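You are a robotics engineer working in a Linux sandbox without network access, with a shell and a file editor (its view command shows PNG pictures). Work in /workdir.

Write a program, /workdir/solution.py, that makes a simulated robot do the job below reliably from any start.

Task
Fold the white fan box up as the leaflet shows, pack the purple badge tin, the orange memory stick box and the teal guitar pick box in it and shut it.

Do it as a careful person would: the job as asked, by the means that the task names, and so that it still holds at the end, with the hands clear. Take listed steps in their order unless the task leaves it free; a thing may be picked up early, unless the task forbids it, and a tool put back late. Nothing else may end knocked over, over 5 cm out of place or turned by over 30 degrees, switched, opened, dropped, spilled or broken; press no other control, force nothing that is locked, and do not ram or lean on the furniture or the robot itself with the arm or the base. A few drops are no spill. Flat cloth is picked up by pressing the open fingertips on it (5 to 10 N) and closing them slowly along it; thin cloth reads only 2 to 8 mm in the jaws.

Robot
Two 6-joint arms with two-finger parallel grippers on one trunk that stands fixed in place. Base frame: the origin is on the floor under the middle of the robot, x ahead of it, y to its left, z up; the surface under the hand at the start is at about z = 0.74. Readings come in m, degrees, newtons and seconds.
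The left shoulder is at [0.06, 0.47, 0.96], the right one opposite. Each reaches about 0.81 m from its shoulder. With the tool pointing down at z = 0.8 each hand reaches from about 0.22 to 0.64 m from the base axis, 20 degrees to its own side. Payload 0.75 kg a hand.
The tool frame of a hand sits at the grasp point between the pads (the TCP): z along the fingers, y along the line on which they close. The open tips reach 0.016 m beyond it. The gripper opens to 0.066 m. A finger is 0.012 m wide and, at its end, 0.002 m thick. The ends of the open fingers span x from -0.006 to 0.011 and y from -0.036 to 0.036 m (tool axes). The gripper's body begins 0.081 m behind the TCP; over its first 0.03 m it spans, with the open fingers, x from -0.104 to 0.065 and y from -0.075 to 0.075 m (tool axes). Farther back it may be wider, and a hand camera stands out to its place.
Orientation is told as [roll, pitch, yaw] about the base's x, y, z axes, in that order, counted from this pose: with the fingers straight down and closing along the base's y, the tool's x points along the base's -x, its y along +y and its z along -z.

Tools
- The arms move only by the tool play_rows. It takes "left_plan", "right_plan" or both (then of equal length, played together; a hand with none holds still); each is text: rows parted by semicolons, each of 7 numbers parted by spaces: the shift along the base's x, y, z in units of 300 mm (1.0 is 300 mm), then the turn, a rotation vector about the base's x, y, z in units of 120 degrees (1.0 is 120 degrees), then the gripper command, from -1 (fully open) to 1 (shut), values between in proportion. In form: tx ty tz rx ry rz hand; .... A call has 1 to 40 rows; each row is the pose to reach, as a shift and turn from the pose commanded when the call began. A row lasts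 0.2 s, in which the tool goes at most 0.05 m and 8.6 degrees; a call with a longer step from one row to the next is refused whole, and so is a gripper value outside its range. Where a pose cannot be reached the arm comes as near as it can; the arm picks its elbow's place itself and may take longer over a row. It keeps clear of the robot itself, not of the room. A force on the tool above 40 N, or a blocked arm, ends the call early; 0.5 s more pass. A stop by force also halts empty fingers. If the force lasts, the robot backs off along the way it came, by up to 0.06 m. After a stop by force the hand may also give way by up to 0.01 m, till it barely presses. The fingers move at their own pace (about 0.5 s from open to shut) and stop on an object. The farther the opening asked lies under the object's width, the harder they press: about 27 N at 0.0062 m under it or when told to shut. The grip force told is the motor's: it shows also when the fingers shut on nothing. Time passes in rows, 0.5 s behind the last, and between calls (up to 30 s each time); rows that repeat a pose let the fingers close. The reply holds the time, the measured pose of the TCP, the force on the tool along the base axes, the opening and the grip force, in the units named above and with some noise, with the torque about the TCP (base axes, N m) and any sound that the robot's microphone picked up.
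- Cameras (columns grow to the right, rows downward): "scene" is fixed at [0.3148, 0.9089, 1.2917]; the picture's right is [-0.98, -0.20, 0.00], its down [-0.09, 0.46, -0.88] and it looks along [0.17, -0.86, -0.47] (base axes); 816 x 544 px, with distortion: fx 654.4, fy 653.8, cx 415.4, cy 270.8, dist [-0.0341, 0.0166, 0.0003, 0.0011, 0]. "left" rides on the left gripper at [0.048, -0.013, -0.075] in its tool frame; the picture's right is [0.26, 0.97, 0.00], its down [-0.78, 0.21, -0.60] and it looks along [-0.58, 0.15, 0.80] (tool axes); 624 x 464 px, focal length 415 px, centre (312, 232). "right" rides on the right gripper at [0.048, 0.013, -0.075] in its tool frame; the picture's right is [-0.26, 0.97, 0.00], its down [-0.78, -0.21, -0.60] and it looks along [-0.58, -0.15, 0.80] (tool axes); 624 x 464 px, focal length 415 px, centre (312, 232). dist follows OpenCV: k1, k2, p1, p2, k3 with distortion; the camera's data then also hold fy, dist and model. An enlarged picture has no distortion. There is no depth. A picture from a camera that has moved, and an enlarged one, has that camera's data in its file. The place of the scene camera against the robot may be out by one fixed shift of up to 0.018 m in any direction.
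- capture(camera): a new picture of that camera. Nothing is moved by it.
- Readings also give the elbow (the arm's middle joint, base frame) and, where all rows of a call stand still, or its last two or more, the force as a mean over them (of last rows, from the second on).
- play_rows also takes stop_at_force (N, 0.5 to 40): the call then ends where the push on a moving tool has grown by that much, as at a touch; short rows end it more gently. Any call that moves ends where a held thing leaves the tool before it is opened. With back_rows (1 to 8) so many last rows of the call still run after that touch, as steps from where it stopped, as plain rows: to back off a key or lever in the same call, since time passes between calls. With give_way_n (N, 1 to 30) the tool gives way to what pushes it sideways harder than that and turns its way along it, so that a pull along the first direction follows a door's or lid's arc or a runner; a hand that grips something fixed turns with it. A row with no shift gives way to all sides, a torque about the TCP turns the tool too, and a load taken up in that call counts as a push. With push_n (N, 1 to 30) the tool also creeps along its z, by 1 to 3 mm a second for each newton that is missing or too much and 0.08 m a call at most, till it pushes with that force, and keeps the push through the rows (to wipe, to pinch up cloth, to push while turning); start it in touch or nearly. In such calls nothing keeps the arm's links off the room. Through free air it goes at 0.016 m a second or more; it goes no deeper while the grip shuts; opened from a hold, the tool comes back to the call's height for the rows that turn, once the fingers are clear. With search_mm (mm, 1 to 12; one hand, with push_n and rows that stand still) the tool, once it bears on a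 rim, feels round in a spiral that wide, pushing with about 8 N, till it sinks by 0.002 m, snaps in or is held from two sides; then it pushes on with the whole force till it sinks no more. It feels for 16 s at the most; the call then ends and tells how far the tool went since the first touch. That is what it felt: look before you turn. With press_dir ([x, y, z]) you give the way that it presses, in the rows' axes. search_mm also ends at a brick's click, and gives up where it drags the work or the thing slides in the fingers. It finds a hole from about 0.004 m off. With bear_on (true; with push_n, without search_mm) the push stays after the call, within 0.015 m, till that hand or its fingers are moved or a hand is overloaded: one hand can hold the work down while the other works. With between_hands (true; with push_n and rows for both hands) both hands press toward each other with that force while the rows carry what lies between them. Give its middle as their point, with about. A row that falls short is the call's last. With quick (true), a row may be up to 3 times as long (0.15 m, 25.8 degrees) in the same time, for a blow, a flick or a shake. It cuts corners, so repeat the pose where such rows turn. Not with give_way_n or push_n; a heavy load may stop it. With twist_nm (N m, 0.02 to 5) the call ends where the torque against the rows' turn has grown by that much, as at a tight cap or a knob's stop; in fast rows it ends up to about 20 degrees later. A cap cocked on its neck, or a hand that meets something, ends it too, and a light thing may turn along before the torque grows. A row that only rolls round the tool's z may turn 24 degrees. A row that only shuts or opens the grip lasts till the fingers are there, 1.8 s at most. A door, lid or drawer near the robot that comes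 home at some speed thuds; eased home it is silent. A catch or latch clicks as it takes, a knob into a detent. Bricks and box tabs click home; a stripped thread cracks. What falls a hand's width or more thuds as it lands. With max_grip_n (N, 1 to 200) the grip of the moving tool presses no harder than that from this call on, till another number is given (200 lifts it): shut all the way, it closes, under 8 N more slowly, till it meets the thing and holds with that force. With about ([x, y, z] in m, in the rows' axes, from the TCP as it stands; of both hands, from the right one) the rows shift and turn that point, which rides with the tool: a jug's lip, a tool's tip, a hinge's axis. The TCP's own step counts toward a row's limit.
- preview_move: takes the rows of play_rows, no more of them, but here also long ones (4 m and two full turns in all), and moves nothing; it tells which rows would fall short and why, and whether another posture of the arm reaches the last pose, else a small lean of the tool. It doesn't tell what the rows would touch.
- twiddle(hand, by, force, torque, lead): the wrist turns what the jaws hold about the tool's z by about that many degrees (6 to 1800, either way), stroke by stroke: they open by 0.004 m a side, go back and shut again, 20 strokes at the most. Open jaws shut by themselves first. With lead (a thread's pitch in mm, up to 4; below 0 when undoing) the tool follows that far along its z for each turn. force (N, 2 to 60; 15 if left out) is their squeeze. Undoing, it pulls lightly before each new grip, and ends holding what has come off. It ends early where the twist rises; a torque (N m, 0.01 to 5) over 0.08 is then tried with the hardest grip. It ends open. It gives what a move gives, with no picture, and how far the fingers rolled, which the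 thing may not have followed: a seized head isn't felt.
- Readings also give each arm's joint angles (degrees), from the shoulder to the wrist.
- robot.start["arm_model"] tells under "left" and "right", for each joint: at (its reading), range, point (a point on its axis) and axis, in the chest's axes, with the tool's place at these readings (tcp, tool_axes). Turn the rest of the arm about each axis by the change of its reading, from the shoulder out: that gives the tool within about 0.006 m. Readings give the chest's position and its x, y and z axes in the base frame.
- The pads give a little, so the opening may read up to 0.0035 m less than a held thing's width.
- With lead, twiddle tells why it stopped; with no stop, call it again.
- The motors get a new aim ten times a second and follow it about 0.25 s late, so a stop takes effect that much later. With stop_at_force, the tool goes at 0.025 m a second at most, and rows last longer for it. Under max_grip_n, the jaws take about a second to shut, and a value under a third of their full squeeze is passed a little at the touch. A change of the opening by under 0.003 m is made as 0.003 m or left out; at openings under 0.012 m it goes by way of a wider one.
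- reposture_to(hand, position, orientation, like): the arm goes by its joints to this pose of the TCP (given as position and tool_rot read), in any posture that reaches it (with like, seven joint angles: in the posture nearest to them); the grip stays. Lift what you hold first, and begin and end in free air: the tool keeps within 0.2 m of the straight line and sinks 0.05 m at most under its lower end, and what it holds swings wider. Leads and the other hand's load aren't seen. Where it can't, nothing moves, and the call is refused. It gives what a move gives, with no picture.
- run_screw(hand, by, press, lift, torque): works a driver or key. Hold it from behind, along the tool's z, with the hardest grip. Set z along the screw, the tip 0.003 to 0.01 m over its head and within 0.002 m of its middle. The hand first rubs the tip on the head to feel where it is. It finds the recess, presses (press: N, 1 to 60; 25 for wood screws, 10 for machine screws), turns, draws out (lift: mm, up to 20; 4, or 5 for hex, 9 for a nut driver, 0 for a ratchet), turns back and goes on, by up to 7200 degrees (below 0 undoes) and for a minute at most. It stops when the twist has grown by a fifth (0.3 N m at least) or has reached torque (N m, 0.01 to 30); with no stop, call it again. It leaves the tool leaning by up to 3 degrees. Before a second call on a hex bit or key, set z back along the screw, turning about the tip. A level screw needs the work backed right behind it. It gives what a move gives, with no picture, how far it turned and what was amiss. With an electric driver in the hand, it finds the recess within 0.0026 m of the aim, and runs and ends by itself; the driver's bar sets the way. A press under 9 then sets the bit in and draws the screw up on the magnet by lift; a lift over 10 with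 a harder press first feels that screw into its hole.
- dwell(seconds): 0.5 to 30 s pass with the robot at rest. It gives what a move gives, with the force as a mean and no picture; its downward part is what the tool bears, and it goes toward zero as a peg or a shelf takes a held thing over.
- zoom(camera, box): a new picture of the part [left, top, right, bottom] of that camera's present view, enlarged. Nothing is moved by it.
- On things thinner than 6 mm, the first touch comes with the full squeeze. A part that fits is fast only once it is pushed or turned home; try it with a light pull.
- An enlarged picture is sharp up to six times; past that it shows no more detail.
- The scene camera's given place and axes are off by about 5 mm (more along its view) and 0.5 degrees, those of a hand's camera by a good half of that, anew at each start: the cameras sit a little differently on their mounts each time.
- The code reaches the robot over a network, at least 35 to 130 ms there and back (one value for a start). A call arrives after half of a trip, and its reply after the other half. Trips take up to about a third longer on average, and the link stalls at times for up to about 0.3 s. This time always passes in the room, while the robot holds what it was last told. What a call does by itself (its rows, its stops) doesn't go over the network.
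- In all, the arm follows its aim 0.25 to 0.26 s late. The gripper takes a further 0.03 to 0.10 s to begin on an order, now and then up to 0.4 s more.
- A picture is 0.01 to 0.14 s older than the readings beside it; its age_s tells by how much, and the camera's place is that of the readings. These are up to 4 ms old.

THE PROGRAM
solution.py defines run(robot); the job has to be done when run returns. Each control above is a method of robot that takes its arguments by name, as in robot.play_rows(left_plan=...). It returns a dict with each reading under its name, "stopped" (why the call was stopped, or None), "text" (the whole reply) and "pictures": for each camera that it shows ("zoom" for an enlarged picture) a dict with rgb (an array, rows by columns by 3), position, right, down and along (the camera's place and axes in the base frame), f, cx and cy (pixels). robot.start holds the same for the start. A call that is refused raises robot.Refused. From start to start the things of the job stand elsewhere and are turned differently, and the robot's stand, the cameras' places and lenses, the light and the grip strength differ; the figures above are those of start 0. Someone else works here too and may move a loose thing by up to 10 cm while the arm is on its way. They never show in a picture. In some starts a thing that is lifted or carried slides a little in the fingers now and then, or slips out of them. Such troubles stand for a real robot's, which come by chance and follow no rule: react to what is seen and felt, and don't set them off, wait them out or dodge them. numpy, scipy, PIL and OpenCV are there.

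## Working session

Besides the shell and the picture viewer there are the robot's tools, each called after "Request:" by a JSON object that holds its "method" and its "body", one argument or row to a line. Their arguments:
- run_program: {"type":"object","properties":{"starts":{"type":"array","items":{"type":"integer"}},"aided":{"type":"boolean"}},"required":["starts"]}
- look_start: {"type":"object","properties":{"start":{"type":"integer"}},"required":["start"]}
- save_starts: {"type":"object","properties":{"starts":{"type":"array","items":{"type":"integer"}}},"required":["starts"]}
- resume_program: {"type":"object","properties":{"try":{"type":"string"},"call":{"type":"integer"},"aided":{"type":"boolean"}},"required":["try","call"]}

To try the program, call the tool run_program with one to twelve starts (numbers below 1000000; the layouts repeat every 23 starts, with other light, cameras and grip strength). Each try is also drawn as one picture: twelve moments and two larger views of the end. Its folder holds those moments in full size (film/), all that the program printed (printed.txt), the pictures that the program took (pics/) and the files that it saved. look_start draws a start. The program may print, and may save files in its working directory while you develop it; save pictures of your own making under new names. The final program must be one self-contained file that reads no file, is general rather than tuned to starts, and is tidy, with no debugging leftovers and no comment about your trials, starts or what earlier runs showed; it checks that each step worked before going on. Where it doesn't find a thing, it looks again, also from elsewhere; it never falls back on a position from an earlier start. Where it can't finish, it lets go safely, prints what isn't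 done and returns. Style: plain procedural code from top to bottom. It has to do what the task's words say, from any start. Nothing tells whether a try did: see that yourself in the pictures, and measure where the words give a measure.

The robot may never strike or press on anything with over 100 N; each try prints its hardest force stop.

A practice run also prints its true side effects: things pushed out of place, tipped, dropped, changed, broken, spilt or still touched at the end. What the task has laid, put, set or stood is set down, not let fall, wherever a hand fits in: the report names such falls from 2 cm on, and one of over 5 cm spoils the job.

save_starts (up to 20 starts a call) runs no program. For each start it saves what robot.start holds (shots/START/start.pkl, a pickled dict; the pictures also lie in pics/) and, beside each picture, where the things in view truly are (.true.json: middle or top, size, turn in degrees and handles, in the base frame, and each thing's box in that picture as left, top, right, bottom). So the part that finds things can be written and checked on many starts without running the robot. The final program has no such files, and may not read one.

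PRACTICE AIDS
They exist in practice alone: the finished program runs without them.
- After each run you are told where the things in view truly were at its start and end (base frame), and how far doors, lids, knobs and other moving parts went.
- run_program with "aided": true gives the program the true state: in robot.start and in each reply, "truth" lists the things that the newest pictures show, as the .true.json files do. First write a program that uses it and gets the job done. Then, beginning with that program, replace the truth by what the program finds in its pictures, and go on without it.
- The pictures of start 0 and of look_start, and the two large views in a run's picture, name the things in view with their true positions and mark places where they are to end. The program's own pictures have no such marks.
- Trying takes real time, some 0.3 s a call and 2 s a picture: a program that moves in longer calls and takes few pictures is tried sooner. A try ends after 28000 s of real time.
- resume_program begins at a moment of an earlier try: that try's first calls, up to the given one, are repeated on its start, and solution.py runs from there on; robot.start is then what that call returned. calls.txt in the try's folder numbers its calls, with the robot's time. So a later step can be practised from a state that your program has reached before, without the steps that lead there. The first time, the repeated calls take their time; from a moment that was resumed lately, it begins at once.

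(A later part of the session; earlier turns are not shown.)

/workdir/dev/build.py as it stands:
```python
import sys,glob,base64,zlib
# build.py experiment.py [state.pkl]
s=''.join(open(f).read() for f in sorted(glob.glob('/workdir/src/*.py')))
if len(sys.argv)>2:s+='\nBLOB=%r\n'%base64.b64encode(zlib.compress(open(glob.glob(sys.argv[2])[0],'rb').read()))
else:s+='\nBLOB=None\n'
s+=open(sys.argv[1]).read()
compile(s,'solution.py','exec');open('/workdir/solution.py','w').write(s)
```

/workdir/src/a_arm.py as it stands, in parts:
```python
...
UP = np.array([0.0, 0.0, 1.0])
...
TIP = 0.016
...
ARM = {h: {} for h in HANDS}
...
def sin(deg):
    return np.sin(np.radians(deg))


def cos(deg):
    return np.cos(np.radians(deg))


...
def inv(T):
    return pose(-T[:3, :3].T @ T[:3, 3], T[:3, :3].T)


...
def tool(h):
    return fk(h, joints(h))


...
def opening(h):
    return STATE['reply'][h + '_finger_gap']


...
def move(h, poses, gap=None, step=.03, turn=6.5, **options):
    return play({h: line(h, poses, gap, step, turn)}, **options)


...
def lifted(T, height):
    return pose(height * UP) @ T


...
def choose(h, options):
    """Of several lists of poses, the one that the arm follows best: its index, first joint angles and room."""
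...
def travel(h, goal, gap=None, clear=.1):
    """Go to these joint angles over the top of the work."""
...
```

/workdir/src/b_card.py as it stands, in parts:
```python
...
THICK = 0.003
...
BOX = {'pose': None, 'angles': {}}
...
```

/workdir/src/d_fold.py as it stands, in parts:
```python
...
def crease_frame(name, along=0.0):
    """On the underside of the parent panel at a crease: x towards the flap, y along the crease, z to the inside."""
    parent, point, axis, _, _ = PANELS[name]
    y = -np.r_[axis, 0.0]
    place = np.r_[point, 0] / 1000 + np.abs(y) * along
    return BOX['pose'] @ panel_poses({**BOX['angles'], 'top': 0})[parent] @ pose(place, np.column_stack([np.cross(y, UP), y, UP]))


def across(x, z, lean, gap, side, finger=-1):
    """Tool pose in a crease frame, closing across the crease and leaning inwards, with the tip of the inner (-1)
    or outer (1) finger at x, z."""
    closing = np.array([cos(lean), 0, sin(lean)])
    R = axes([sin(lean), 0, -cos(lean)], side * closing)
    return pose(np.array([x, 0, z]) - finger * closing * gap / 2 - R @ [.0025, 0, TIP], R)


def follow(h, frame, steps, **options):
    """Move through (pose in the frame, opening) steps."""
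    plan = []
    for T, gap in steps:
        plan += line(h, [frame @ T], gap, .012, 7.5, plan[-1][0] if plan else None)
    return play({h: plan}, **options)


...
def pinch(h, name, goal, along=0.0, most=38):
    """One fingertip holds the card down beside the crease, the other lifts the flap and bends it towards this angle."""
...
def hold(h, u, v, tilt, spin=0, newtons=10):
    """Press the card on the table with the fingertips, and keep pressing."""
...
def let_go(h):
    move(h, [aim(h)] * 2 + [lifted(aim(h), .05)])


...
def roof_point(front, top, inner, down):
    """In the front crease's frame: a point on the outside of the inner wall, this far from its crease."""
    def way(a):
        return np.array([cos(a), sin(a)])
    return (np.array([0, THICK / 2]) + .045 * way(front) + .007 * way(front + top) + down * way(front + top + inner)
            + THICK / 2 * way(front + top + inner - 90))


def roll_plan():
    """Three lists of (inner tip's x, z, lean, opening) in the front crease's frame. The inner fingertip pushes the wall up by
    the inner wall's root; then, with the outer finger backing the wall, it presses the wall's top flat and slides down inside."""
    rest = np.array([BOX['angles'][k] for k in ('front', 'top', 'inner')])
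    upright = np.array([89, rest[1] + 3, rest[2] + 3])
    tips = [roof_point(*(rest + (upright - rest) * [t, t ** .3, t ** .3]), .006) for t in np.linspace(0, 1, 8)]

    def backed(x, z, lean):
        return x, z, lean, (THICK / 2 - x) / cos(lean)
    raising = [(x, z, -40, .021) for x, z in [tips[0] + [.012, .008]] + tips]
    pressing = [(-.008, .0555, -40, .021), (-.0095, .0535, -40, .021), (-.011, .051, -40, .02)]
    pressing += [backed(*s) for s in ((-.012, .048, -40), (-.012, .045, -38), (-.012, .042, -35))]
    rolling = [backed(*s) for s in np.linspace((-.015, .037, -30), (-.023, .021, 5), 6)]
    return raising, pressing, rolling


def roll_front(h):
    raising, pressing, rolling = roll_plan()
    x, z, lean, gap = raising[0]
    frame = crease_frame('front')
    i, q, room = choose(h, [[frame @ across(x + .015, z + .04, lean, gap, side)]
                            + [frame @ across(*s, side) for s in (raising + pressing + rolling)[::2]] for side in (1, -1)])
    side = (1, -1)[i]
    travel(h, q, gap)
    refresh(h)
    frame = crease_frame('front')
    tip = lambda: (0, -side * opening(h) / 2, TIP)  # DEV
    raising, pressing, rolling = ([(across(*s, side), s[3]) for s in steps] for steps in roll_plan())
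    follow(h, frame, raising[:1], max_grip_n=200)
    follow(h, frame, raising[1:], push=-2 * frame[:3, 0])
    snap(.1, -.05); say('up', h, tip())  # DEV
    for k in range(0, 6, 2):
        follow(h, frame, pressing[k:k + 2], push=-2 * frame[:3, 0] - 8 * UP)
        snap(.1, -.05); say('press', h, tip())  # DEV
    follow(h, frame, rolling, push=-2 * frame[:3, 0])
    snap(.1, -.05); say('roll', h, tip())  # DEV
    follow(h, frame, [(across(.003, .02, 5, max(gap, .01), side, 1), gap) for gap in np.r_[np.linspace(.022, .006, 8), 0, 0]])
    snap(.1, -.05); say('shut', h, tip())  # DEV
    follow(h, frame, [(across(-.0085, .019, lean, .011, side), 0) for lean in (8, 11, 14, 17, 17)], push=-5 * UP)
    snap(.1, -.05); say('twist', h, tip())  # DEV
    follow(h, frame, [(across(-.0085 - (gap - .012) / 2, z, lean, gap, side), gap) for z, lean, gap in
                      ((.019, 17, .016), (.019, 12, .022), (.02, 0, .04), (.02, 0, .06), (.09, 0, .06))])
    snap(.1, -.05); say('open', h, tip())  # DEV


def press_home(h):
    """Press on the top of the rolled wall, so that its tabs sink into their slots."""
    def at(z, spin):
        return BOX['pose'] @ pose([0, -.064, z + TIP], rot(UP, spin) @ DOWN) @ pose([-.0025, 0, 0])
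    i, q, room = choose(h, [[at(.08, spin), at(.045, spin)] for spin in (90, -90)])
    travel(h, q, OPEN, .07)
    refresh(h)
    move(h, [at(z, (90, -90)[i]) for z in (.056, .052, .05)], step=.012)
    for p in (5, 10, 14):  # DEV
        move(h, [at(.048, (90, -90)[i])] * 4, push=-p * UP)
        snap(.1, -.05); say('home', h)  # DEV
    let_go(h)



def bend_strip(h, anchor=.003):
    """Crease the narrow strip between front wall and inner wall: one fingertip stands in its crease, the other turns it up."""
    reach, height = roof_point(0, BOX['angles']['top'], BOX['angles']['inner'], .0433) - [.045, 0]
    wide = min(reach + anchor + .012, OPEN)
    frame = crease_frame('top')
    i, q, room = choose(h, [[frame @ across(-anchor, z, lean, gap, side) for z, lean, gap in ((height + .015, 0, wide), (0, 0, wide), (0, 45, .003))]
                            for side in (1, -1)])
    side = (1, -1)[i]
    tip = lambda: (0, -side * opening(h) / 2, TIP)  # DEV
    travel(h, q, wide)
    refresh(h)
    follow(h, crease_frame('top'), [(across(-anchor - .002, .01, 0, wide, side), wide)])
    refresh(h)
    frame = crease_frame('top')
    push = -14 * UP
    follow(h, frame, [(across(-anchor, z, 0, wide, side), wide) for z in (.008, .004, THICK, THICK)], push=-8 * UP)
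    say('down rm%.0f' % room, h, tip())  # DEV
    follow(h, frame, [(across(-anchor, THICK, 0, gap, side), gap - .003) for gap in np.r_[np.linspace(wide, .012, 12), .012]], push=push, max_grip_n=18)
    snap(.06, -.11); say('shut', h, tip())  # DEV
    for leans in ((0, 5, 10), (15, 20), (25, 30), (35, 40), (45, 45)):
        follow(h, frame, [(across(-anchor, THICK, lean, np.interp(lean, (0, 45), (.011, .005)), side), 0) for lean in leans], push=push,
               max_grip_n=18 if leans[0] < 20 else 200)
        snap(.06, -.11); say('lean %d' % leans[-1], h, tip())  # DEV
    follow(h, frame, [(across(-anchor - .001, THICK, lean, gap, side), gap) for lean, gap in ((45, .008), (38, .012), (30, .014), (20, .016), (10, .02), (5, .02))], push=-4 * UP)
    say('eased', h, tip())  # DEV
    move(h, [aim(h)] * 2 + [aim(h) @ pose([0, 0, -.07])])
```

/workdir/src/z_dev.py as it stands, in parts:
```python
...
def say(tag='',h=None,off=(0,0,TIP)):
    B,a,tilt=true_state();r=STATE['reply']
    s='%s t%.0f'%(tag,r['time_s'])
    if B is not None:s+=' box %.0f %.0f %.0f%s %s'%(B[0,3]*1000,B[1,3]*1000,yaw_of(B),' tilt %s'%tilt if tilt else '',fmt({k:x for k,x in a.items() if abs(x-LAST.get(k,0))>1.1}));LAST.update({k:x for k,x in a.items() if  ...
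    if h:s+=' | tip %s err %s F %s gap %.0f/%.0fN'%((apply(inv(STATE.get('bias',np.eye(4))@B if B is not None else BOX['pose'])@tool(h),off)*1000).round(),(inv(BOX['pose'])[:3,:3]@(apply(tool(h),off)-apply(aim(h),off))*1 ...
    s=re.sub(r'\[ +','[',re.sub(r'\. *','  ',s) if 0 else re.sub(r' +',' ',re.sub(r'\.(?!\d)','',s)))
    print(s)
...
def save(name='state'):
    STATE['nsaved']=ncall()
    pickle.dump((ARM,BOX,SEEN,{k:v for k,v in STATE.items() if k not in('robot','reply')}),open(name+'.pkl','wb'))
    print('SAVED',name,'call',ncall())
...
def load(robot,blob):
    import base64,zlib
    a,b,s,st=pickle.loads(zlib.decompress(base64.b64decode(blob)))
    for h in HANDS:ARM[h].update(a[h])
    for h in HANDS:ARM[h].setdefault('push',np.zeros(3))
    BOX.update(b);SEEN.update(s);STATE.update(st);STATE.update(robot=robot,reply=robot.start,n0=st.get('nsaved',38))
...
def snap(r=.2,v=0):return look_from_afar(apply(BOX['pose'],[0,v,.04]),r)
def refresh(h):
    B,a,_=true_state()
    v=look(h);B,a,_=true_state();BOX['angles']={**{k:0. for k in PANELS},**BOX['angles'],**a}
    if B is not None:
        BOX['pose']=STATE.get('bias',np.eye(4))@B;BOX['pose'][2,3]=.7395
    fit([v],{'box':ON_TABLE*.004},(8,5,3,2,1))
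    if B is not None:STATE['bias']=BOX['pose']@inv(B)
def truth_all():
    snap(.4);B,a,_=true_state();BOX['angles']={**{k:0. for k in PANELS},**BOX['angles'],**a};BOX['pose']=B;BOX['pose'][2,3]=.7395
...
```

View /workdir/dev/v.png

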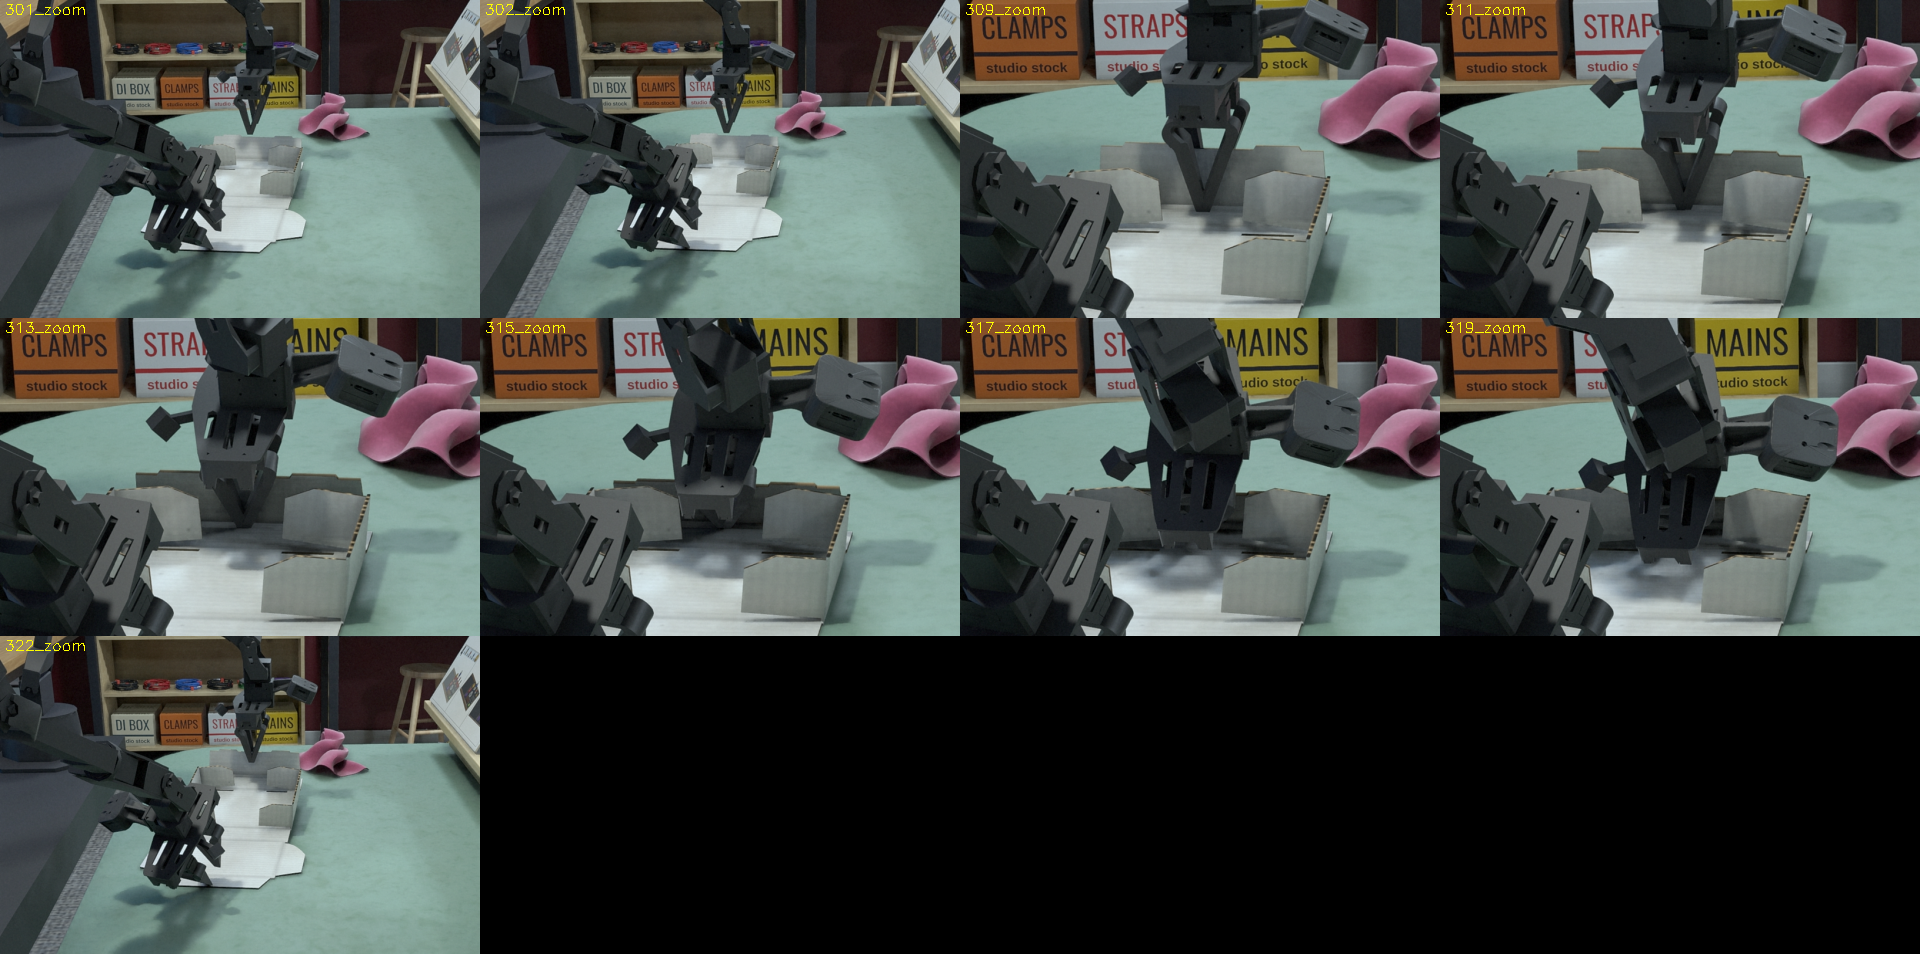

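```bash
cd /workdir && python3 - <<'EOF'
s=open('src/d_fold.py').read()
s=s.replace("    push = -14 * UP\n    follow(h, frame, [(across(-anchor, z, 0, wide, side), wide) for z in (.008","    push = -14 * UP - 6 * frame[:3, 0]\n    follow(h, frame, [(across(-anchor, z, 0, wide, side), wide) for z in (.008")
s=s.replace("((45, .008), (38, .012), (30, .014), (20, .016), (10, .02), (5, .02))]","((45, .008), (38, .014), (30, .02), (20, .026), (10, .032), (5, .036))]")
s=s.replace("for leans in ((0, 5, 10), (15, 20), (25, 30), (35, 40), (45, 45)):","for leans in ((0, 5, 10), (15, 20, 25, 30), (35, 40, 45, 45)):")
s=s.replace("max_grip_n=18 if leans[0] < 20 else 200)\n        snap(.06, -.11); say(","max_grip_n=18 if leans[0] < 10 else 200)\n        say(")
s=s.replace("    snap(.06, -.11); say('shut', h, tip())  # DEV\n    for leans","    say('shut', h, tip())  # DEV\n    for leans")
open('src/d_fold.py','w').write(s)
EOF
cat > dev/e15.py <<'EOF'
def main(robot):
    h='left';truth_all();say('start')
    for i in range(3):
        if BOX['angles']['top']>55:break
        bend_strip(h);truth_all();say('rest');save('s%d'%i)
EOF
python3 dev/build.py dev/e15.py 'runs/038_*/s0.pkl'
```

```text
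(no output)
```

Request:
{"method": "resume_program", "body": {
  "try": "runs/038_start19",
  "call": 253,
  "aided": true
}}

```text
start 19: the program ran to its end; ended at 466 s after 37 calls; force stops 0; side effects: fan box flap is still touched; picture: runs/052_start19/film.png
truly, at the start (base frame, m): white fan box middle [0.355, 0.093, 0.741], turned -80.0 degrees; purple badge tin middle [0.318, -0.175, 0.758], turned -101.0 degrees; white fan box inside top [0.357, 0.094, 0.743], turned -80.0 degrees; orange memory stick box middle [0.382, -0.223, 0.757], turned -120.0 degrees; teal guitar pick box middle [0.46, -0.239, 0.757], turned -104.0 degrees; white fan box front wall middle [0.265, 0.078, 0.741], turned to -0.0 degrees (shut 90.0, open 0.0); white fan box left side middle [0.337, 0.201, 0.741], turned to 0.0 degrees (shut 90.0, open 0.0); white fan box back wall middle [0.446, 0.109, 0.741], turned to -0.0 degrees (shut 90.0, open 0.0); white fan box wall top middle [0.239, 0.074, 0.741], turned to -0.0 degrees (shut 90.0, open 0.0); white fan box left front ear middle [0.244, 0.185, 0.741], turned to -0.0 degrees (shut 90.0, open 0.0); white fan box right side middle [0.373, -0.014, 0.741], turned to 0.0 degrees (shut 90.0, open 0.0); white fan box inner wall middle [0.214, 0.069, 0.741], turned to -0.0 degrees (shut 90.0, open 0.0); white fan box left back ear middle [0.427, 0.216, 0.741], turned to 0.0 degrees (shut 90.0, open 0.0); brown goods board middle [0.386, -0.214, 0.744], turned -113.0 degrees; white fan box right front ear middle [0.28, -0.03, 0.741], turned to -0.0 degrees (shut 90.0, open 0.0); white fan box right back ear middle [0.463, 0.001, 0.741], turned to 0.0 degrees (shut 90.0, open 0.0)
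truly, at the end (base frame, m): white fan box middle [0.404, 0.388, 0.742], turned 172.0 degrees; purple badge tin middle [0.318, -0.175, 0.758], turned -101.0 degrees; white fan box inside top [0.404, 0.387, 0.743], turned 172.0 degrees; orange memory stick box middle [0.382, -0.223, 0.757], turned -120.0 degrees; teal guitar pick box middle [0.46, -0.239, 0.757], turned -104.0 degrees; white fan box lid flap middle [0.367, 0.131, 0.741], turned to -0.1 degrees (shut 90.0, open 0.0); white fan box inner wall middle [0.421, 0.505, 0.769], turned to 43.3 degrees (shut 90.0, open 0.0); white fan box wall top middle [0.421, 0.504, 0.744], turned to 47.3 degrees (shut 90.0, open 0.0); white fan box front wall middle [0.417, 0.479, 0.742], turned to -0.0 degrees (shut 90.0, open 0.0); white fan box lid middle [0.379, 0.212, 0.741], turned to 0.0 degrees (shut 90.0, open 0.0); white fan box left front ear middle [0.474, 0.448, 0.767], turned to 83.0 degrees (shut 90.0, open 0.0); white fan box right front ear middle [0.355, 0.465, 0.766], turned to 83.8 degrees (shut 90.0, open 0.0); white fan box right lid wing middle [0.281, 0.223, 0.742], turned to 0.1 degrees (shut 90.0, open 0.0); white fan box left lid wing middle [0.476, 0.195, 0.742], turned to 0.1 degrees (shut 90.0, open 0.0); white fan box left side middle [0.492, 0.376, 0.764], turned to 84.6 degrees (shut 90.0, open 0.0); white fan box right side middle [0.317, 0.401, 0.764], turned to 86.4 degrees (shut 90.0, open 0.0)
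truly, parts that move: white fan box front wall turns from 90 (shut) to 0 (open) degrees: -0 at the start, -0.1 to -0 on the way, -0 at the end; white fan box left side turns from 90 (shut) to 0 (open) degrees: 0 at the start, 0 to 84.6 on the way, 84.6 at the end; white fan box back wall turns from 90 (shut) to 0 (open) degrees: -0 at the start, -0 to -0 on the way, -0 at the end; white fan box wall top turns from 90 (shut) to 0 (open) degrees: -0 at the start, -0 to 90.8 on the way, 47.3 at the end; white fan box left front ear turns from 90 (shut) to 0 (open) degrees: -0 at the start, -0 to 83 on the way, 83 at the end; white fan box right side turns from 90 (shut) to 0 (open) degrees: 0 at the start, 0 to 86.5 on the way, 86.4 at the end; white fan box inner wall turns from 90 (shut) to 0 (open) degrees: -0 at the start, -0 to 77.4 on the way, 43.3 at the end; white fan box left back ear turns from 90 (shut) to 0 (open) degrees: 0 at the start, 0 to 0 on the way, 0 at the end
start t414 box 404 388 172 sL=85 sR=86 feL=83 feR=84 T=12 I=43
down rm25 t418 box 404 388 172 | tip [1 -110 2] err [4 1 -1] F [5 1 21] gap 48/1N
shut t422 box 404 388 172 T=20 I=70 | tip [1 -110 2] err [4 0 -1] F [-5 -10 13] gap 12/10N
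lean 10 t423 box 404 388 172 T=29 I=74 | tip [1 -116 2] err [4 -3 -1] F [2 -9 20] gap 6/26N
lean 30 t424 box 404 388 172 T=48 I=77 | tip [1 -116 3] err [3 -4 -0] F [10 -9 27] gap 5/33N
lean 45 t426 box 404 388 172 T=65 | tip [0 -116 3] err [3 -5 0] F [11 -8 32] gap 5/33N
eased t428 box 404 388 172 T=31 I=43 | tip [1 -112 2] err [3 -2 -1] F [7 -0 8] gap 35/0N
rest t430 box 404 388 172 
SAVED s0 call 266
down rm25 t435 box 404 388 172 | tip [-1 -110 2] err [1 0 -1] F [2 0 22] gap 36/1N
shut t438 box 404 388 172 T=39 I=52 | tip [-1 -110 2] err [1 2 -1] F [-5 -9 13] gap 11/5N
lean 10 t440 box 404 388 172 T=56 | tip [-2 -115 3] err [1 -2 -1] F [1 -7 20] gap 5/15N
lean 30 t442 box 404 388 172 T=77 | tip [-2 -115 3] err [1 -3 -1] F [11 -7 29] gap 4/33N
lean 45 t443 box 404 388 172 T=91 | tip [-2 -114 3] err [0 -3 -1] F [9 -8 29] gap 4/33N
eased t446 box 404 388 172 T=45 I=43 | tip [-2 -113 2] err [0 -3 -1] F [5 -0 12] gap 36/0N
rest t447 box 404 388 172 
SAVED s1 call 278
down rm25 t452 box 404 388 172 | tip [-1 -110 2] err [2 1 -1] F [5 1 22] gap 22/0N
shut t456 box 404 388 172 T=48 | tip [-1 -110 2] err [2 2 -1] F [-2 -7 16] gap 10/4N
lean 10 t458 box 404 388 172 T=71 I=37 | tip [-1 -114 2] err [2 -0 -1] F [-5 -8 14] gap 4/16N
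lean 30 t460 box 404 388 172 T=83 I=46 | tip [-1 -114 3] err [2 -2 -1] F [7 -8 24] gap 4/33N
lean 45 t461 box 404 388 172 T=91 I=53 | tip [-1 -114 3] err [1 -3 -0] F [7 -9 29] gap 4/33N
eased t464 box 404 388 172 T=47 I=43 | tip [-1 -111 2] err [1 -2 -1] F [5 -1 9] gap 36/0N
rest t465 box 404 388 172 
SAVED s2 call 290
SAVED state call 290
```

```bash
cd /workdir && python3 - <<'EOF'
s=open('src/d_fold.py').read()
a=s.index('def roll_plan():');b=s.index('def press_home(h):')
new='''def roll_plan():
    """Two lists of (inner tip's x, z, lean, opening) in the front crease's frame. The inner fingertip pushes the wall up by
    the inner wall's root; then, with the outer finger backing the wall, it folds the inner wall over and slides down inside."""
    rest = np.array([BOX['angles'][k] for k in ('front', 'top', 'inner')])
    upright = np.array([89, rest[1] + 7, rest[2] + 7])
    tips = [roof_point(*(rest + (upright - rest) * [t, t ** .3, t ** .3]), .007) for t in np.linspace(0, 1, 8)]
    raising = [(x, z, -40, .023) for x, z in [tips[0] + [.01, .01]] + tips]
    rolling = [(x, z, lean, (THICK / 2 + .001 - x) / cos(lean)) for x, z, lean in (
        (-.0135, .048, -39), (-.0145, .045, -37), (-.0155, .041, -32), (-.017, .036, -24), (-.0185, .03, -14), (-.02, .024, -4), (-.021, .018, 5))]
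    return raising, rolling


def roll_front(h):
    raising, rolling = roll_plan()
    x, z, lean, gap = raising[0]
    frame = crease_frame('front')
    i, q, room = choose(h, [[frame @ across(x + .015, z + .04, lean, gap, side)]
                            + [frame @ across(*s, side) for s in (raising + rolling)[::2]] for side in (1, -1)])
    side = (1, -1)[i]
    travel(h, q, gap)
    refresh(h)
    frame = crease_frame('front')
    tip = lambda: (0, -side * opening(h) / 2, TIP)  # DEV
    raising, rolling = ([(across(*s, side), s[3]) for s in steps] for steps in roll_plan())
    follow(h, frame, raising[:1], max_grip_n=200)
    follow(h, frame, raising[1:], push=-2 * frame[:3, 0] - 2 * UP)
    snap(.1, -.05); say('up', h, tip())  # DEV
    follow(h, frame, rolling[:3], push=-1 * frame[:3, 0] - 6 * UP)
    snap(.1, -.05); say('press', h, tip())  # DEV
    follow(h, frame, rolling[3:], push=-1 * frame[:3, 0] - 2 * UP)
    snap(.1, -.05); say('roll', h, tip()); save('s1')  # DEV
    follow(h, frame, [(across(.002, .02, 5, max(gap, .01), side, 1), gap) for gap in np.r_[np.linspace(.022, .006, 8), 0, 0]])
    snap(.1, -.05); say('shut', h, tip()); save('s2')  # DEV
    for gap in (.006, .009, .012):  # DEV
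        follow(h, frame, [(across(.002, .02, 5, .01, side, 1), gap)] * 2)  # DEV
        say('ease', h, tip())  # DEV
    follow(h, frame, [(across(-.0085 - (gap - .012) / 2, z, lean, gap, side), gap) for z, lean, gap in
                      ((.019, 5, .016), (.019, 3, .022), (.02, 0, .04), (.02, 0, .06), (.09, 0, .06))])
    snap(.1, -.05); say('open', h, tip())  # DEV


'''
s=s[:a]+new+s[b:]
open('src/d_fold.py','w').write(s)
EOF
cat > dev/e13.py <<'EOF'
def keep():
    if ARM['right'].get('lost'):let_go('right');hold('right',0,.255,35,90)
def main(robot):
    h='left';truth_all()
    for i in range(4):
        if BOX['angles']['front']>33:break
        pinch(h,'front',76);truth_all()
    keep();say('now');save('s0')
    roll_front(h);truth_all();say('now')
EOF
python3 dev/build.py dev/e13.py 'runs/052_*/s1.pkl'
```

```text
(no output)
```

Request:
{"method": "resume_program", "body": {
  "try": "runs/052_start19",
  "call": 278,
  "aided": true
}}

```text
start 19: the program ran to its end; ended at 515 s after 48 calls; force stops 0; side effects: fan box flap is still touched; picture: runs/053_start19/film.png
truly, at the start (base frame, m): white fan box middle [0.355, 0.093, 0.741], turned -80.0 degrees; purple badge tin middle [0.318, -0.175, 0.758], turned -101.0 degrees; white fan box inside top [0.357, 0.094, 0.743], turned -80.0 degrees; orange memory stick box middle [0.382, -0.223, 0.757], turned -120.0 degrees; teal guitar pick box middle [0.46, -0.239, 0.757], turned -104.0 degrees; white fan box front wall middle [0.265, 0.078, 0.741], turned to -0.0 degrees (shut 90.0, open 0.0); white fan box left side middle [0.337, 0.201, 0.741], turned to 0.0 degrees (shut 90.0, open 0.0); white fan box back wall middle [0.446, 0.109, 0.741], turned to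 -0.0 degrees (shut 90.0, open 0.0); white fan box wall top middle [0.239, 0.074, 0.741], turned to -0.0 degrees (shut 90.0, open 0.0); white fan box left front ear middle [0.244, 0.185, 0.741], turned to -0.0 degrees (shut 90.0, open 0.0); white fan box right side middle [0.373, -0.014, 0.741], turned to 0.0 degrees (shut 90.0, open 0.0); white fan box inner wall middle [0.214, 0.069, 0.741], turned to -0.0 degrees (shut 90.0, open 0.0); white fan box left back ear middle [0.427, 0.216, 0.741], turned to 0.0 degrees (shut 90.0, open 0.0); brown goods board middle [0.386, -0.214, 0.744], turned -113.0 degrees; white fan box right front ear middle [0.28, -0.03, 0.741], turned to -0.0 degrees (shut 90.0, open 0.0); white fan box right back ear middle [0.463, 0.001, 0.741], turned to 0.0 degrees (shut 90.0, open 0.0)
truly, at the end (base frame, m): white fan box middle [0.404, 0.388, 0.742], turned 172.0 degrees; purple badge tin middle [0.318, -0.175, 0.758], turned -101.0 degrees; white fan box inside top [0.404, 0.387, 0.743], turned 172.0 degrees; orange memory stick box middle [0.382, -0.223, 0.757], turned -120.0 degrees; teal guitar pick box middle [0.46, -0.239, 0.757], turned -104.0 degrees; white fan box lid flap middle [0.367, 0.131, 0.741], turned to -0.1 degrees (shut 90.0, open 0.0); white fan box inner wall middle [0.415, 0.463, 0.791], turned to 61.6 degrees (shut 90.0, open 0.0); white fan box wall top middle [0.418, 0.484, 0.78], turned to 45.7 degrees (shut 90.0, open 0.0); white fan box front wall middle [0.416, 0.471, 0.759], turned to 51.5 degrees (shut 90.0, open 0.0); white fan box lid middle [0.379, 0.212, 0.742], turned to -0.0 degrees (shut 90.0, open 0.0); white fan box right front ear middle [0.355, 0.464, 0.765], turned to 84.9 degrees (shut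 90.0, open 0.0); white fan box left front ear middle [0.473, 0.448, 0.766], turned to 83.8 degrees (shut 90.0, open 0.0); white fan box right lid wing middle [0.281, 0.223, 0.742], turned to 0.1 degrees (shut 90.0, open 0.0); white fan box right side middle [0.317, 0.401, 0.764], turned to 87.0 degrees (shut 90.0, open 0.0); white fan box left side middle [0.491, 0.376, 0.764], turned to 85.6 degrees (shut 90.0, open 0.0); white fan box left lid wing middle [0.476, 0.195, 0.742], turned to 0.1 degrees (shut 90.0, open 0.0)
truly, parts that move: white fan box front wall turns from 90 (shut) to 0 (open) degrees: -0 at the start, -0.1 to 90.5 on the way, 51.5 at the end; white fan box left side turns from 90 (shut) to 0 (open) degrees: 0 at the start, 0 to 88.6 on the way, 85.6 at the end; white fan box back wall turns from 90 (shut) to 0 (open) degrees: -0 at the start, -0 to -0 on the way, -0 at the end; white fan box wall top turns from 90 (shut) to 0 (open) degrees: -0 at the start, -0 to 90.8 on the way, 45.7 at the end; white fan box left front ear turns from 90 (shut) to 0 (open) degrees: -0 at the start, -0 to 90.9 on the way, 83.8 at the end; white fan box right side turns from 90 (shut) to 0 (open) degrees: 0 at the start, 0 to 88.6 on the way, 87 at the end; white fan box inner wall turns from 90 (shut) to 0 (open) degrees: -0 at the start, -0 to 109.8 on the way, 61.6 at the end; white fan box left back ear turns from 90 (shut) to 0 (open) degrees: 0 at the start, 0 to 0 on the way, 0 at the end
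F 6>56 rm25 an10 (59/9) t458 box 404 388 172 sL=85 sR=86 feL=90 feR=85 F=46 T=78 I=37 | tip [-1 -61 4] err [1 -1 -1] F [8 -6 27] gap 52/8N
F 24>72 rm25 an10 (54/6) t473 box 404 388 172 feL=85 F=63 T=60 I=40 | tip [-2 -62 5] err [1 -2 -0] F [6 -6 25] gap 45/9N
F 35>76 rm25 an13 (51/4) t488 box 404 388 172 sL=82 sR=84 feL=89 feR=89 F=85 T=46 | tip [-1 -53 4] err [1 5 -1] F [9 -1 22] gap 38/0N
now t494 box 404 388 172 feL=83 feR=84 F=42
SAVED s0 call 309
up t501 box 404 388 172 sL=87 sR=85 feL=89 feR=88 F=81 T=55 I=50 | tip [-1 -58 52] err [2 -1 -1] F [-5 -6 1] gap 24/2N
press t502 box 404 388 172 sR=87 F=87 T=73 I=62 | tip [-1 -54 41] err [2 -1 -1] F [-5 -4 3] gap 22/2N
roll t505 box 404 388 172 sL=89 sR=89 feL=91 feR=91 F=89 T=83 I=75 | tip [-2 -49 18] err [1 -1 -1] F [-4 -2 6] gap 23/2N
SAVED s1 call 318
shut t508 box 404 388 172 T=71 I=109 | tip [-2 -62 18] err [1 -0 -1] F [1 0 -0] gap 9/33N
SAVED s2 call 320
ease t509 box 404 388 172 tilt 1 | tip [-2 -62 19] err [1 -0 0] F [1 -1 -3] gap 9/17N
ease t511 box 404 388 172 feL=90 feR=90 | tip [-2 -62 20] err [0 -1 -0] F [-4 -2 2] gap 9/9N
ease t512 box 404 388 172 I=107 | tip [-2 -61 19] err [0 -0 0] F [5 0 -1] gap 11/3N
open t515 box 404 388 172 sL=86 sR=87 feL=84 feR=85 F=52 T=46 I=62 | tip [-1 -35 87] err [2 2 -3] F [0 0 -6] gap 60/0N
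now t515 box 404 388 172 
SAVED state call 326
```

```bash
cd /workdir && cat > dev/e16.py <<'EOF'
def main(robot):
    h='left';truth_all();say('start',h)
    move(h,[lifted(tool(h),.07)])
    say('out',h)
    press_home(h);truth_all();say('now')
EOF
python3 dev/build.py dev/e16.py 'runs/048_*/state.pkl'
```

```text
(no output)
```

Request:
{"method": "resume_program", "body": {
  "try": "runs/048_start19",
  "call": 340,
  "aided": true
}}

```text
start 19: the program ran to its end; ended at 516 s after 15 calls; force stops 0; side effects: none; picture: runs/054_start19/film.png
truly, at the start (base frame, m): white fan box middle [0.355, 0.093, 0.741], turned -80.0 degrees; purple badge tin middle [0.318, -0.175, 0.758], turned -101.0 degrees; white fan box inside top [0.357, 0.094, 0.743], turned -80.0 degrees; orange memory stick box middle [0.382, -0.223, 0.757], turned -120.0 degrees; teal guitar pick box middle [0.46, -0.239, 0.757], turned -104.0 degrees; white fan box front wall middle [0.265, 0.078, 0.741], turned to -0.0 degrees (shut 90.0, open 0.0); white fan box left side middle [0.337, 0.201, 0.741], turned to 0.0 degrees (shut 90.0, open 0.0); white fan box back wall middle [0.446, 0.109, 0.741], turned to -0.0 degrees (shut 90.0, open 0.0); white fan box wall top middle [0.239, 0.074, 0.741], turned to -0.0 degrees (shut 90.0, open 0.0); white fan box left front ear middle [0.244, 0.185, 0.741], turned to -0.0 degrees (shut 90.0, open 0.0); white fan box right side middle [0.373, -0.014, 0.741], turned to 0.0 degrees (shut 90.0, open 0.0); white fan box inner wall middle [0.214, 0.069, 0.741], turned to -0.0 degrees (shut 90.0, open 0.0); white fan box left back ear middle [0.427, 0.216, 0.741], turned to 0.0 degrees (shut 90.0, open 0.0);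 brown goods board middle [0.386, -0.214, 0.744], turned -113.0 degrees; white fan box right front ear middle [0.28, -0.03, 0.741], turned to -0.0 degrees (shut 90.0, open 0.0); white fan box right back ear middle [0.463, 0.001, 0.741], turned to 0.0 degrees (shut 90.0, open 0.0)
truly, at the end (base frame, m): white fan box middle [0.405, 0.388, 0.742], turned 172.0 degrees; purple badge tin middle [0.318, -0.175, 0.758], turned -101.0 degrees; white fan box inside top [0.405, 0.387, 0.743], turned 172.0 degrees; orange memory stick box middle [0.382, -0.223, 0.757], turned -120.0 degrees; teal guitar pick box middle [0.46, -0.239, 0.757], turned -104.0 degrees; white fan box lid flap middle [0.369, 0.131, 0.742], turned to -0.0 degrees (shut 90.0, open 0.0); white fan box wall top middle [0.414, 0.454, 0.787], turned to 88.4 degrees (shut 90.0, open 0.0); white fan box inner wall middle [0.414, 0.45, 0.765], turned to 90.7 degrees (shut 90.0, open 0.0); white fan box front wall middle [0.415, 0.457, 0.764], turned to 89.3 degrees (shut 90.0, open 0.0); white fan box lid middle [0.38, 0.212, 0.742], turned to 0.0 degrees (shut 90.0, open 0.0); white fan box right lid wing middle [0.282, 0.223, 0.742], turned to 0.1 degrees (shut 90.0, open 0.0); white fan box left side middle [0.491, 0.376, 0.764], turned to 89.1 degrees (shut 90.0, open 0.0); white fan box right side middle [0.319, 0.4, 0.764], turned to 89.1 degrees (shut 90.0, open 0.0); white fan box left lid wing middle [0.478, 0.195, 0.742], turned to 0.1 degrees (shut 90.0, open 0.0); white fan box left back ear middle [0.457, 0.311, 0.764], turned to 82.9 degrees (shut 90.0, open 0.0); white fan box right back ear middle [0.335, 0.329, 0.764], turned to 83.4 degrees (shut 90.0, open 0.0)
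truly, parts that move: white fan box front wall turns from 90 (shut) to 0 (open) degrees: -0 at the start, -0 to 90.6 on the way, 89.3 at the end; white fan box left side turns from 90 (shut) to 0 (open) degrees: 0 at the start, 0 to 89.1 on the way, 89.1 at the end; white fan box back wall turns from 90 (shut) to 0 (open) degrees: -0 at the start, -0 to -0 on the way, -0 at the end; white fan box wall top turns from 90 (shut) to 0 (open) degrees: -0 at the start, -0 to 88.4 on the way, 88.4 at the end; white fan box left front ear turns from 90 (shut) to 0 (open) degrees: -0 at the start, -0 to 89.6 on the way, 89.6 at the end; white fan box right side turns from 90 (shut) to 0 (open) degrees: 0 at the start, 0 to 89.1 on the way, 89.1 at the end; white fan box inner wall turns from 90 (shut) to 0 (open) degrees: -0 at the start, -0 to 110.7 on the way, 90.7 at the end; white fan box left back ear turns from 90 (shut) to 0 (open) degrees: 0 at the start, 0 to 82.9 on the way, 82.9 at the end
start t501 box 405 388 172 sL=88 sR=88 feL=90 feR=90 F=90 T=73 I=106 | tip [-1 -65 18] err [0 -0 -1] F [-1 1 -4] gap 60/0N
out t502 box 405 388 172 beL=83 beR=83 | tip [-0 -66 84] err [1 -1 -4] F [0 -0 -4] gap 60/0N
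TEXT heard: click, click
home t511 box 406 388 172 T=81 I=98 | tip [1 -61 49] err [0 1 1] F [3 1 16] gap 66/0N
home t512 box 406 388 172 T=82 I=97 | tip [1 -61 48] err [0 1 0] F [-0 1 22] gap 66/0N
home t514 box 406 388 172 T=86 I=93 | tip [1 -61 48] err [-0 0 -0] F [-2 -1 25] gap 66/0N
now t515 box 405 388 172 T=88 I=91
SAVED state call 355
```

```bash
cd /workdir && cat > dev/e17.py <<'EOF'
def main(robot):
    h='left';frame=crease_frame('front');side=np.sign((inv(frame)@tool(h))[0,1])
    tip = lambda: (0, -side * opening(h) / 2, TIP)
    for lean in (8,11,14,17,20,24):
        follow(h, frame, [(across(-.0085, .018, lean, .011, side), 0)]*2, push=-8 * UP);say('tw%d'%lean,h,tip())
    follow(h, frame, [(across(-.0085 - (gap - .012) / 2, z, lean, gap, side), gap) for z, lean, gap in
                      ((.018, 24, .014), (.018, 22, .018),(.019, 12, .024), (.02, 0, .04), (.02, 0, .06), (.09, 0, .06))])
    truth_all();say('open')
EOF
python3 dev/build.py dev/e17.py 'runs/053_*/s2.pkl'
```

```text
(no output)
```

Request:
{"method": "resume_program", "body": {
  "try": "runs/053_start19",
  "call": 320,
  "aided": true
}}

```text
start 19: the program ran to its end; ended at 518 s after 8 calls; force stops 0; side effects: fan box flap is still touched; picture: runs/055_start19/film.png
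truly, at the start (base frame, m): white fan box middle [0.355, 0.093, 0.741], turned -80.0 degrees; purple badge tin middle [0.318, -0.175, 0.758], turned -101.0 degrees; white fan box inside top [0.357, 0.094, 0.743], turned -80.0 degrees; orange memory stick box middle [0.382, -0.223, 0.757], turned -120.0 degrees; teal guitar pick box middle [0.46, -0.239, 0.757], turned -104.0 degrees; white fan box front wall middle [0.265, 0.078, 0.741], turned to -0.0 degrees (shut 90.0, open 0.0); white fan box left side middle [0.337, 0.201, 0.741], turned to 0.0 degrees (shut 90.0, open 0.0); white fan box back wall middle [0.446, 0.109, 0.741], turned to -0.0 degrees (shut 90.0, open 0.0); white fan box wall top middle [0.239, 0.074, 0.741], turned to -0.0 degrees (shut 90.0, open 0.0); white fan box left front ear middle [0.244, 0.185, 0.741], turned to -0.0 degrees (shut 90.0, open 0.0); white fan box right side middle [0.373, -0.014, 0.741], turned to 0.0 degrees (shut 90.0, open 0.0); white fan box inner wall middle [0.214, 0.069, 0.741], turned to -0.0 degrees (shut 90.0, open 0.0); white fan box left back ear middle [0.427, 0.216, 0.741], turned to 0.0 degrees (shut 90.0, open 0.0); brown goods board middle [0.386, -0.214, 0.744], turned -113.0 degrees; white fan box right front ear middle [0.28, -0.03, 0.741], turned to -0.0 degrees (shut 90.0, open 0.0); white fan box right back ear middle [0.463, 0.001, 0.741], turned to 0.0 degrees (shut 90.0, open 0.0)
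truly, at the end (base frame, m): white fan box middle [0.404, 0.388, 0.742], turned 172.0 degrees; purple badge tin middle [0.318, -0.175, 0.758], turned -101.0 degrees; white fan box inside top [0.404, 0.387, 0.743], turned 172.0 degrees; orange memory stick box middle [0.382, -0.223, 0.757], turned -120.0 degrees; teal guitar pick box middle [0.46, -0.239, 0.757], turned -104.0 degrees; white fan box lid flap middle [0.367, 0.131, 0.741], turned to -0.1 degrees (shut 90.0, open 0.0); white fan box wall top middle [0.413, 0.454, 0.787], turned to 78.4 degrees (shut 90.0, open 0.0); white fan box inner wall middle [0.413, 0.45, 0.766], turned to 100.5 degrees (shut 90.0, open 0.0); white fan box front wall middle [0.414, 0.457, 0.764], turned to 89.5 degrees (shut 90.0, open 0.0); white fan box lid middle [0.379, 0.212, 0.741], turned to -0.0 degrees (shut 90.0, open 0.0); white fan box right lid wing middle [0.281, 0.223, 0.742], turned to 0.1 degrees (shut 90.0, open 0.0); white fan box right side middle [0.318, 0.401, 0.764], turned to 88.7 degrees (shut 90.0, open 0.0); white fan box left side middle [0.49, 0.376, 0.764], turned to 88.7 degrees (shut 90.0, open 0.0); white fan box left lid wing middle [0.476, 0.195, 0.742], turned to 0.1 degrees (shut 90.0, open 0.0); white fan box right back ear middle [0.333, 0.329, 0.764], turned to 83.6 degrees (shut 90.0, open 0.0); white fan box left back ear middle [0.456, 0.312, 0.764], turned to 83.2 degrees (shut 90.0, open 0.0)
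truly, parts that move: white fan box front wall turns from 90 (shut) to 0 (open) degrees: -0 at the start, -0 to 90.6 on the way, 89.5 at the end; white fan box left side turns from 90 (shut) to 0 (open) degrees: 0 at the start, 0 to 88.7 on the way, 88.7 at the end; white fan box back wall turns from 90 (shut) to 0 (open) degrees: -0 at the start, -0 to -0 on the way, -0 at the end; white fan box wall top turns from 90 (shut) to 0 (open) degrees: -0 at the start, -0 to 82.8 on the way, 78.4 at the end; white fan box left front ear turns from 90 (shut) to 0 (open) degrees: -0 at the start, -0 to 90.9 on the way, 89.6 at the end; white fan box right side turns from 90 (shut) to 0 (open) degrees: 0 at the start, 0 to 88.7 on the way, 88.7 at the end; white fan box inner wall turns from 90 (shut) to 0 (open) degrees: -0 at the start, -0 to 109.2 on the way, 100.5 at the end; white fan box left back ear turns from 90 (shut) to 0 (open) degrees: 0 at the start, 0 to 83.2 on the way, 83.2 at the end
tw8 t509 box 404 388 172 sL=88 sR=88 feL=90 feR=90 F=91 T=75 I=106 | tip [-2 -62 18] err [1 -1 -1] F [2 -2 15] gap 9/33N
tw11 t510 box 404 388 172 T=77 I=103 | tip [-2 -62 18] err [1 -2 -1] F [1 -2 12] gap 11/33N
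tw14 t511 box 404 388 172 T=79 I=102 | tip [-2 -62 17] err [1 -2 -2] F [5 -3 12] gap 12/34N
TEXT heard: click, click
tw17 t512 box 404 388 172 | tip [-2 -62 16] err [1 -3 -2] F [4 -3 11] gap 14/33N
tw20 t513 box 404 388 172 | tip [-2 -62 15] err [1 -3 -2] F [4 -4 10] gap 15/33N
tw24 t514 box 404 388 172 | tip [-2 -62 14] err [1 -5 -3] F [4 -4 13] gap 18/33N
open t518 box 404 388 172 I=100
SAVED state call 328
```

```bash
cd /workdir && cat dev/lib.py | head -30; ls shots/0 shots/0/pics; python3 - <<'EOF'
import json,glob,numpy as np
for s in range(20):
    T={}
    for f in glob.glob('shots/%d/pics/*.true.json'%s):
        d=json.load(open(f))
        for t in (d if isinstance(d,list) else d.get('things',d)):
            T[t['name']]=t
    if s==0:print(T['brown goods board'],T['purple badge tin'],list(T))
    b=T['brown goods board'];c=np.array(b['centre'][:2]);a=np.radians(b['yaw']);R=np.array([[np.cos(a),-np.sin(a)],[np.sin(a),np.cos(a)]])
    P=np.array([[x,y] for x in(-1,1) for y in(-1,1)])*np.array(b['size'][:2])/2@R.T+c
    P=P[np.argsort(-P[:,1])][:2]
    w=T['white fan box']
    print(s,'box',w['centre'][:2],w['yaw'],'board',c,b['yaw'],'top corners',P.round(3).tolist(),[ (T[n]['centre'][:2],T[n]['yaw']) for n in('purple badge tin','orange memory stick box','teal guitar pick box') if n in T])
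EOF
```

```text
import glob,sys,json
exec(''.join(open(f).read() for f in sorted(glob.glob('/workdir/src/*.py'))))
def load_views(run):
    v,a,s,b=pickle.load(open(glob.glob('/workdir/runs/%s_*/views.pkl'%run)[0] if '/' not in run else run,'rb'))
    for h in HANDS:ARM[h].update(a[h])
    SEEN.update(s);BOX.update(b)
    for w in v:w[0]['hidden']=w[0]['hidden'].astype('f4')
    return v
shots/0:
pics
start.pkl

shots/0/pics:
000_left.json
000_left.png
000_left.true.json
000_right.json
000_right.png
000_right.true.json
000_scene.json
000_scene.png
000_scene.true.json
{'name': 'brown goods board', 'centre': [0.408, -0.096, 0.744], 'size': [0.15, 0.24, 0.009], 'yaw': 168.0, 'tilt': 0, 'foot_top_z': [0.74, 0.749], 'box': [0, 0, 167, 134]} {'name': 'purple badge tin', 'centre': [0.434, -0.022, 0.758], 'size': [0.05, 0.05, 0.018], 'yaw': -180.0, 'tilt': 0, 'foot_top_z': [0.749, 0.767], 'box': [57, 61, 125, 125]} ['white fan box', 'purple badge tin', 'white fan box inside', 'orange memory stick box', 'teal guitar pick box', 'brown goods board', 'white fan box inner wall', 'white fan box wall top', 'white fan box right front ear', 'white fan box front wall', 'white fan box right side', 'white fan box left front ear', 'white fan box left side', 'white fan box right back ear', 'white fan box back wall', 'white fan box left back ear']
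0 box [0.459, 0.238] -75.0 board [ 0.408 -0.096] 168.0 top corners [[0.36, 0.037], [0.506, 0.006]] [([0.434, -0.022], -180.0), ([0.399, -0.094], 161.0), ([0.397, -0.174], 177.0)]
1 box [0.438, 0.235] -79.0 board [ 0.428 -0.143] -130.0 top corners [[0.384, -0.008], [0.288, -0.123]] [([0.374, -0.086], -118.0), ([0.422, -0.151], -137.0), ([0.491, -0.189], -121.0)]
2 box [0.523, 0.173] 3.0 board [ 0.443 -0.188] 150.0 top corners [[0.438, -0.047], [0.568, -0.122]] [([0.491, -0.126], 162.0), ([0.435, -0.183], 143.0), ([0.409, -0.258], 159.0)]
3 box [0.421, 0.29] -91.0 board [ 0.43  -0.096] -179.0 top corners [[0.503, 0.025], [0.353, 0.023]] [([0.438, -0.018], -167.0), ([0.42, -0.096], 174.0), ([0.437, -0.174], -170.0)]
4 box [0.446, 0.179] -59.0 board [ 0.41  -0.207] 35.0 top corners [[0.403, -0.066], [0.28, -0.152]] [([0.446, -0.276], 47.0), ([0.418, -0.201], 28.0), ([0.36, -0.146], 44.0)]
5 box [0.364, 0.195] -108.0 board [ 0.378 -0.161] 63.0 top corners [[0.305, -0.04], [0.519, -0.149]] [([0.443, -0.205], 75.0), ([0.382, -0.152], 56.0), ([0.306, -0.13], 72.0)]
6 box [0.448, 0.164] -35.0 board [ 0.469 -0.197] -72.0 top corners [[0.56, -0.089], [0.332, -0.163]] [([0.392, -0.211], -60.0), ([0.472, -0.206], -79.0), ([0.542, -0.168], -63.0)]
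7 box [0.492, 0.216] 8.0 board [ 0.466 -0.188] 85.0 top corners [[0.353, -0.103], [0.592, -0.124]] [([0.543, -0.205], 97.0), ([0.467, -0.178], 78.0), ([0.388, -0.186], 94.0)]
8 box [0.441, 0.144] -16.0 board [ 0.39  -0.176] 10.0 top corners [[0.443, -0.045], [0.295, -0.071]] [([0.394, -0.254], 22.0), ([0.4, -0.174], 3.0), ([0.372, -0.1], 19.0)]
9 box [0.512, 0.195] 0.0 board [ 0.385 -0.135] -25.0 top corners [[0.368, 0.005], [0.504, -0.058]] [([0.342, -0.201], -13.0), ([0.394, -0.139], -32.0), ([0.413, -0.062], -16.0)]
10 box [0.458, 0.287] -47.0 board [ 0.397 -0.046] -172.0 top corners [[0.455, 0.083], [0.306, 0.062]] [([0.396, 0.032], -160.0), ([0.387, -0.048], -179.0), ([0.413, -0.123], -163.0)]
11 box [0.334, 0.275] -112.0 board [ 0.377 -0.086] 119.0 top corners [[0.446, 0.038], [0.236, -0.079]] [([0.45, -0.057], 131.0), ([0.372, -0.077], 112.0), ([0.311, -0.128], 128.0)]
12 box [0.391, 0.304] -29.0 board [ 0.371 -0.072] -99.0 top corners [[0.264, 0.021], [0.501, -0.017]] [([0.296, -0.05], -87.0), ([0.37, -0.082], -106.0), ([0.449, -0.08], -90.0)]
13 box [0.411, 0.211] -89.0 board [ 0.397 -0.077] 3.0 top corners [[0.466, 0.047], [0.316, 0.039]] [([0.391, -0.155], 15.0), ([0.407, -0.077], -4.0), ([0.388, 0.001], 12.0)]
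14 box [0.319, 0.133] -73.0 board [ 0.533 -0.11 ] 52.0 top corners [[0.485, 0.023], [0.392, -0.095]] [([0.589, -0.166], 64.0), ([0.539, -0.102], 45.0), ([0.468, -0.066], 61.0)]
15 box [0.525, 0.224] -5.0 board [ 0.415 -0.142] -178.0 top corners [[0.486, -0.019], [0.336, -0.025]] [([0.422, -0.064], -166.0), ([0.405, -0.142], 175.0), ([0.423, -0.22], -169.0)]
16 box [0.381, 0.279] -87.0 board [ 0.349 -0.05 ] 21.0 top corners [[0.376, 0.089], [0.236, 0.035]] [([0.368, -0.126], 33.0), ([0.358, -0.046], 14.0), ([0.316, 0.021], 30.0)]
17 box [0.48, 0.101] -13.0 board [ 0.417 -0.235] 65.0 top corners [[0.34, -0.116], [0.557, -0.218]] [([0.483, -0.277], 77.0), ([0.421, -0.226], 58.0), ([0.344, -0.206], 74.0)]
18 box [0.434, 0.281] -68.0 board [ 0.424 -0.1  ] 26.0 top corners [[0.439, 0.041], [0.304, -0.025]] [([0.448, -0.175], 38.0), ([0.433, -0.096], 19.0), ([0.385, -0.032], 35.0)]
19 box [0.355, 0.093] -80.0 board [ 0.386 -0.214] -113.0 top corners [[0.305, -0.098], [0.526, -0.192]] [([0.318, -0.175], -101.0), ([0.382, -0.223], -120.0), ([0.46, -0.239], -104.0)]
```

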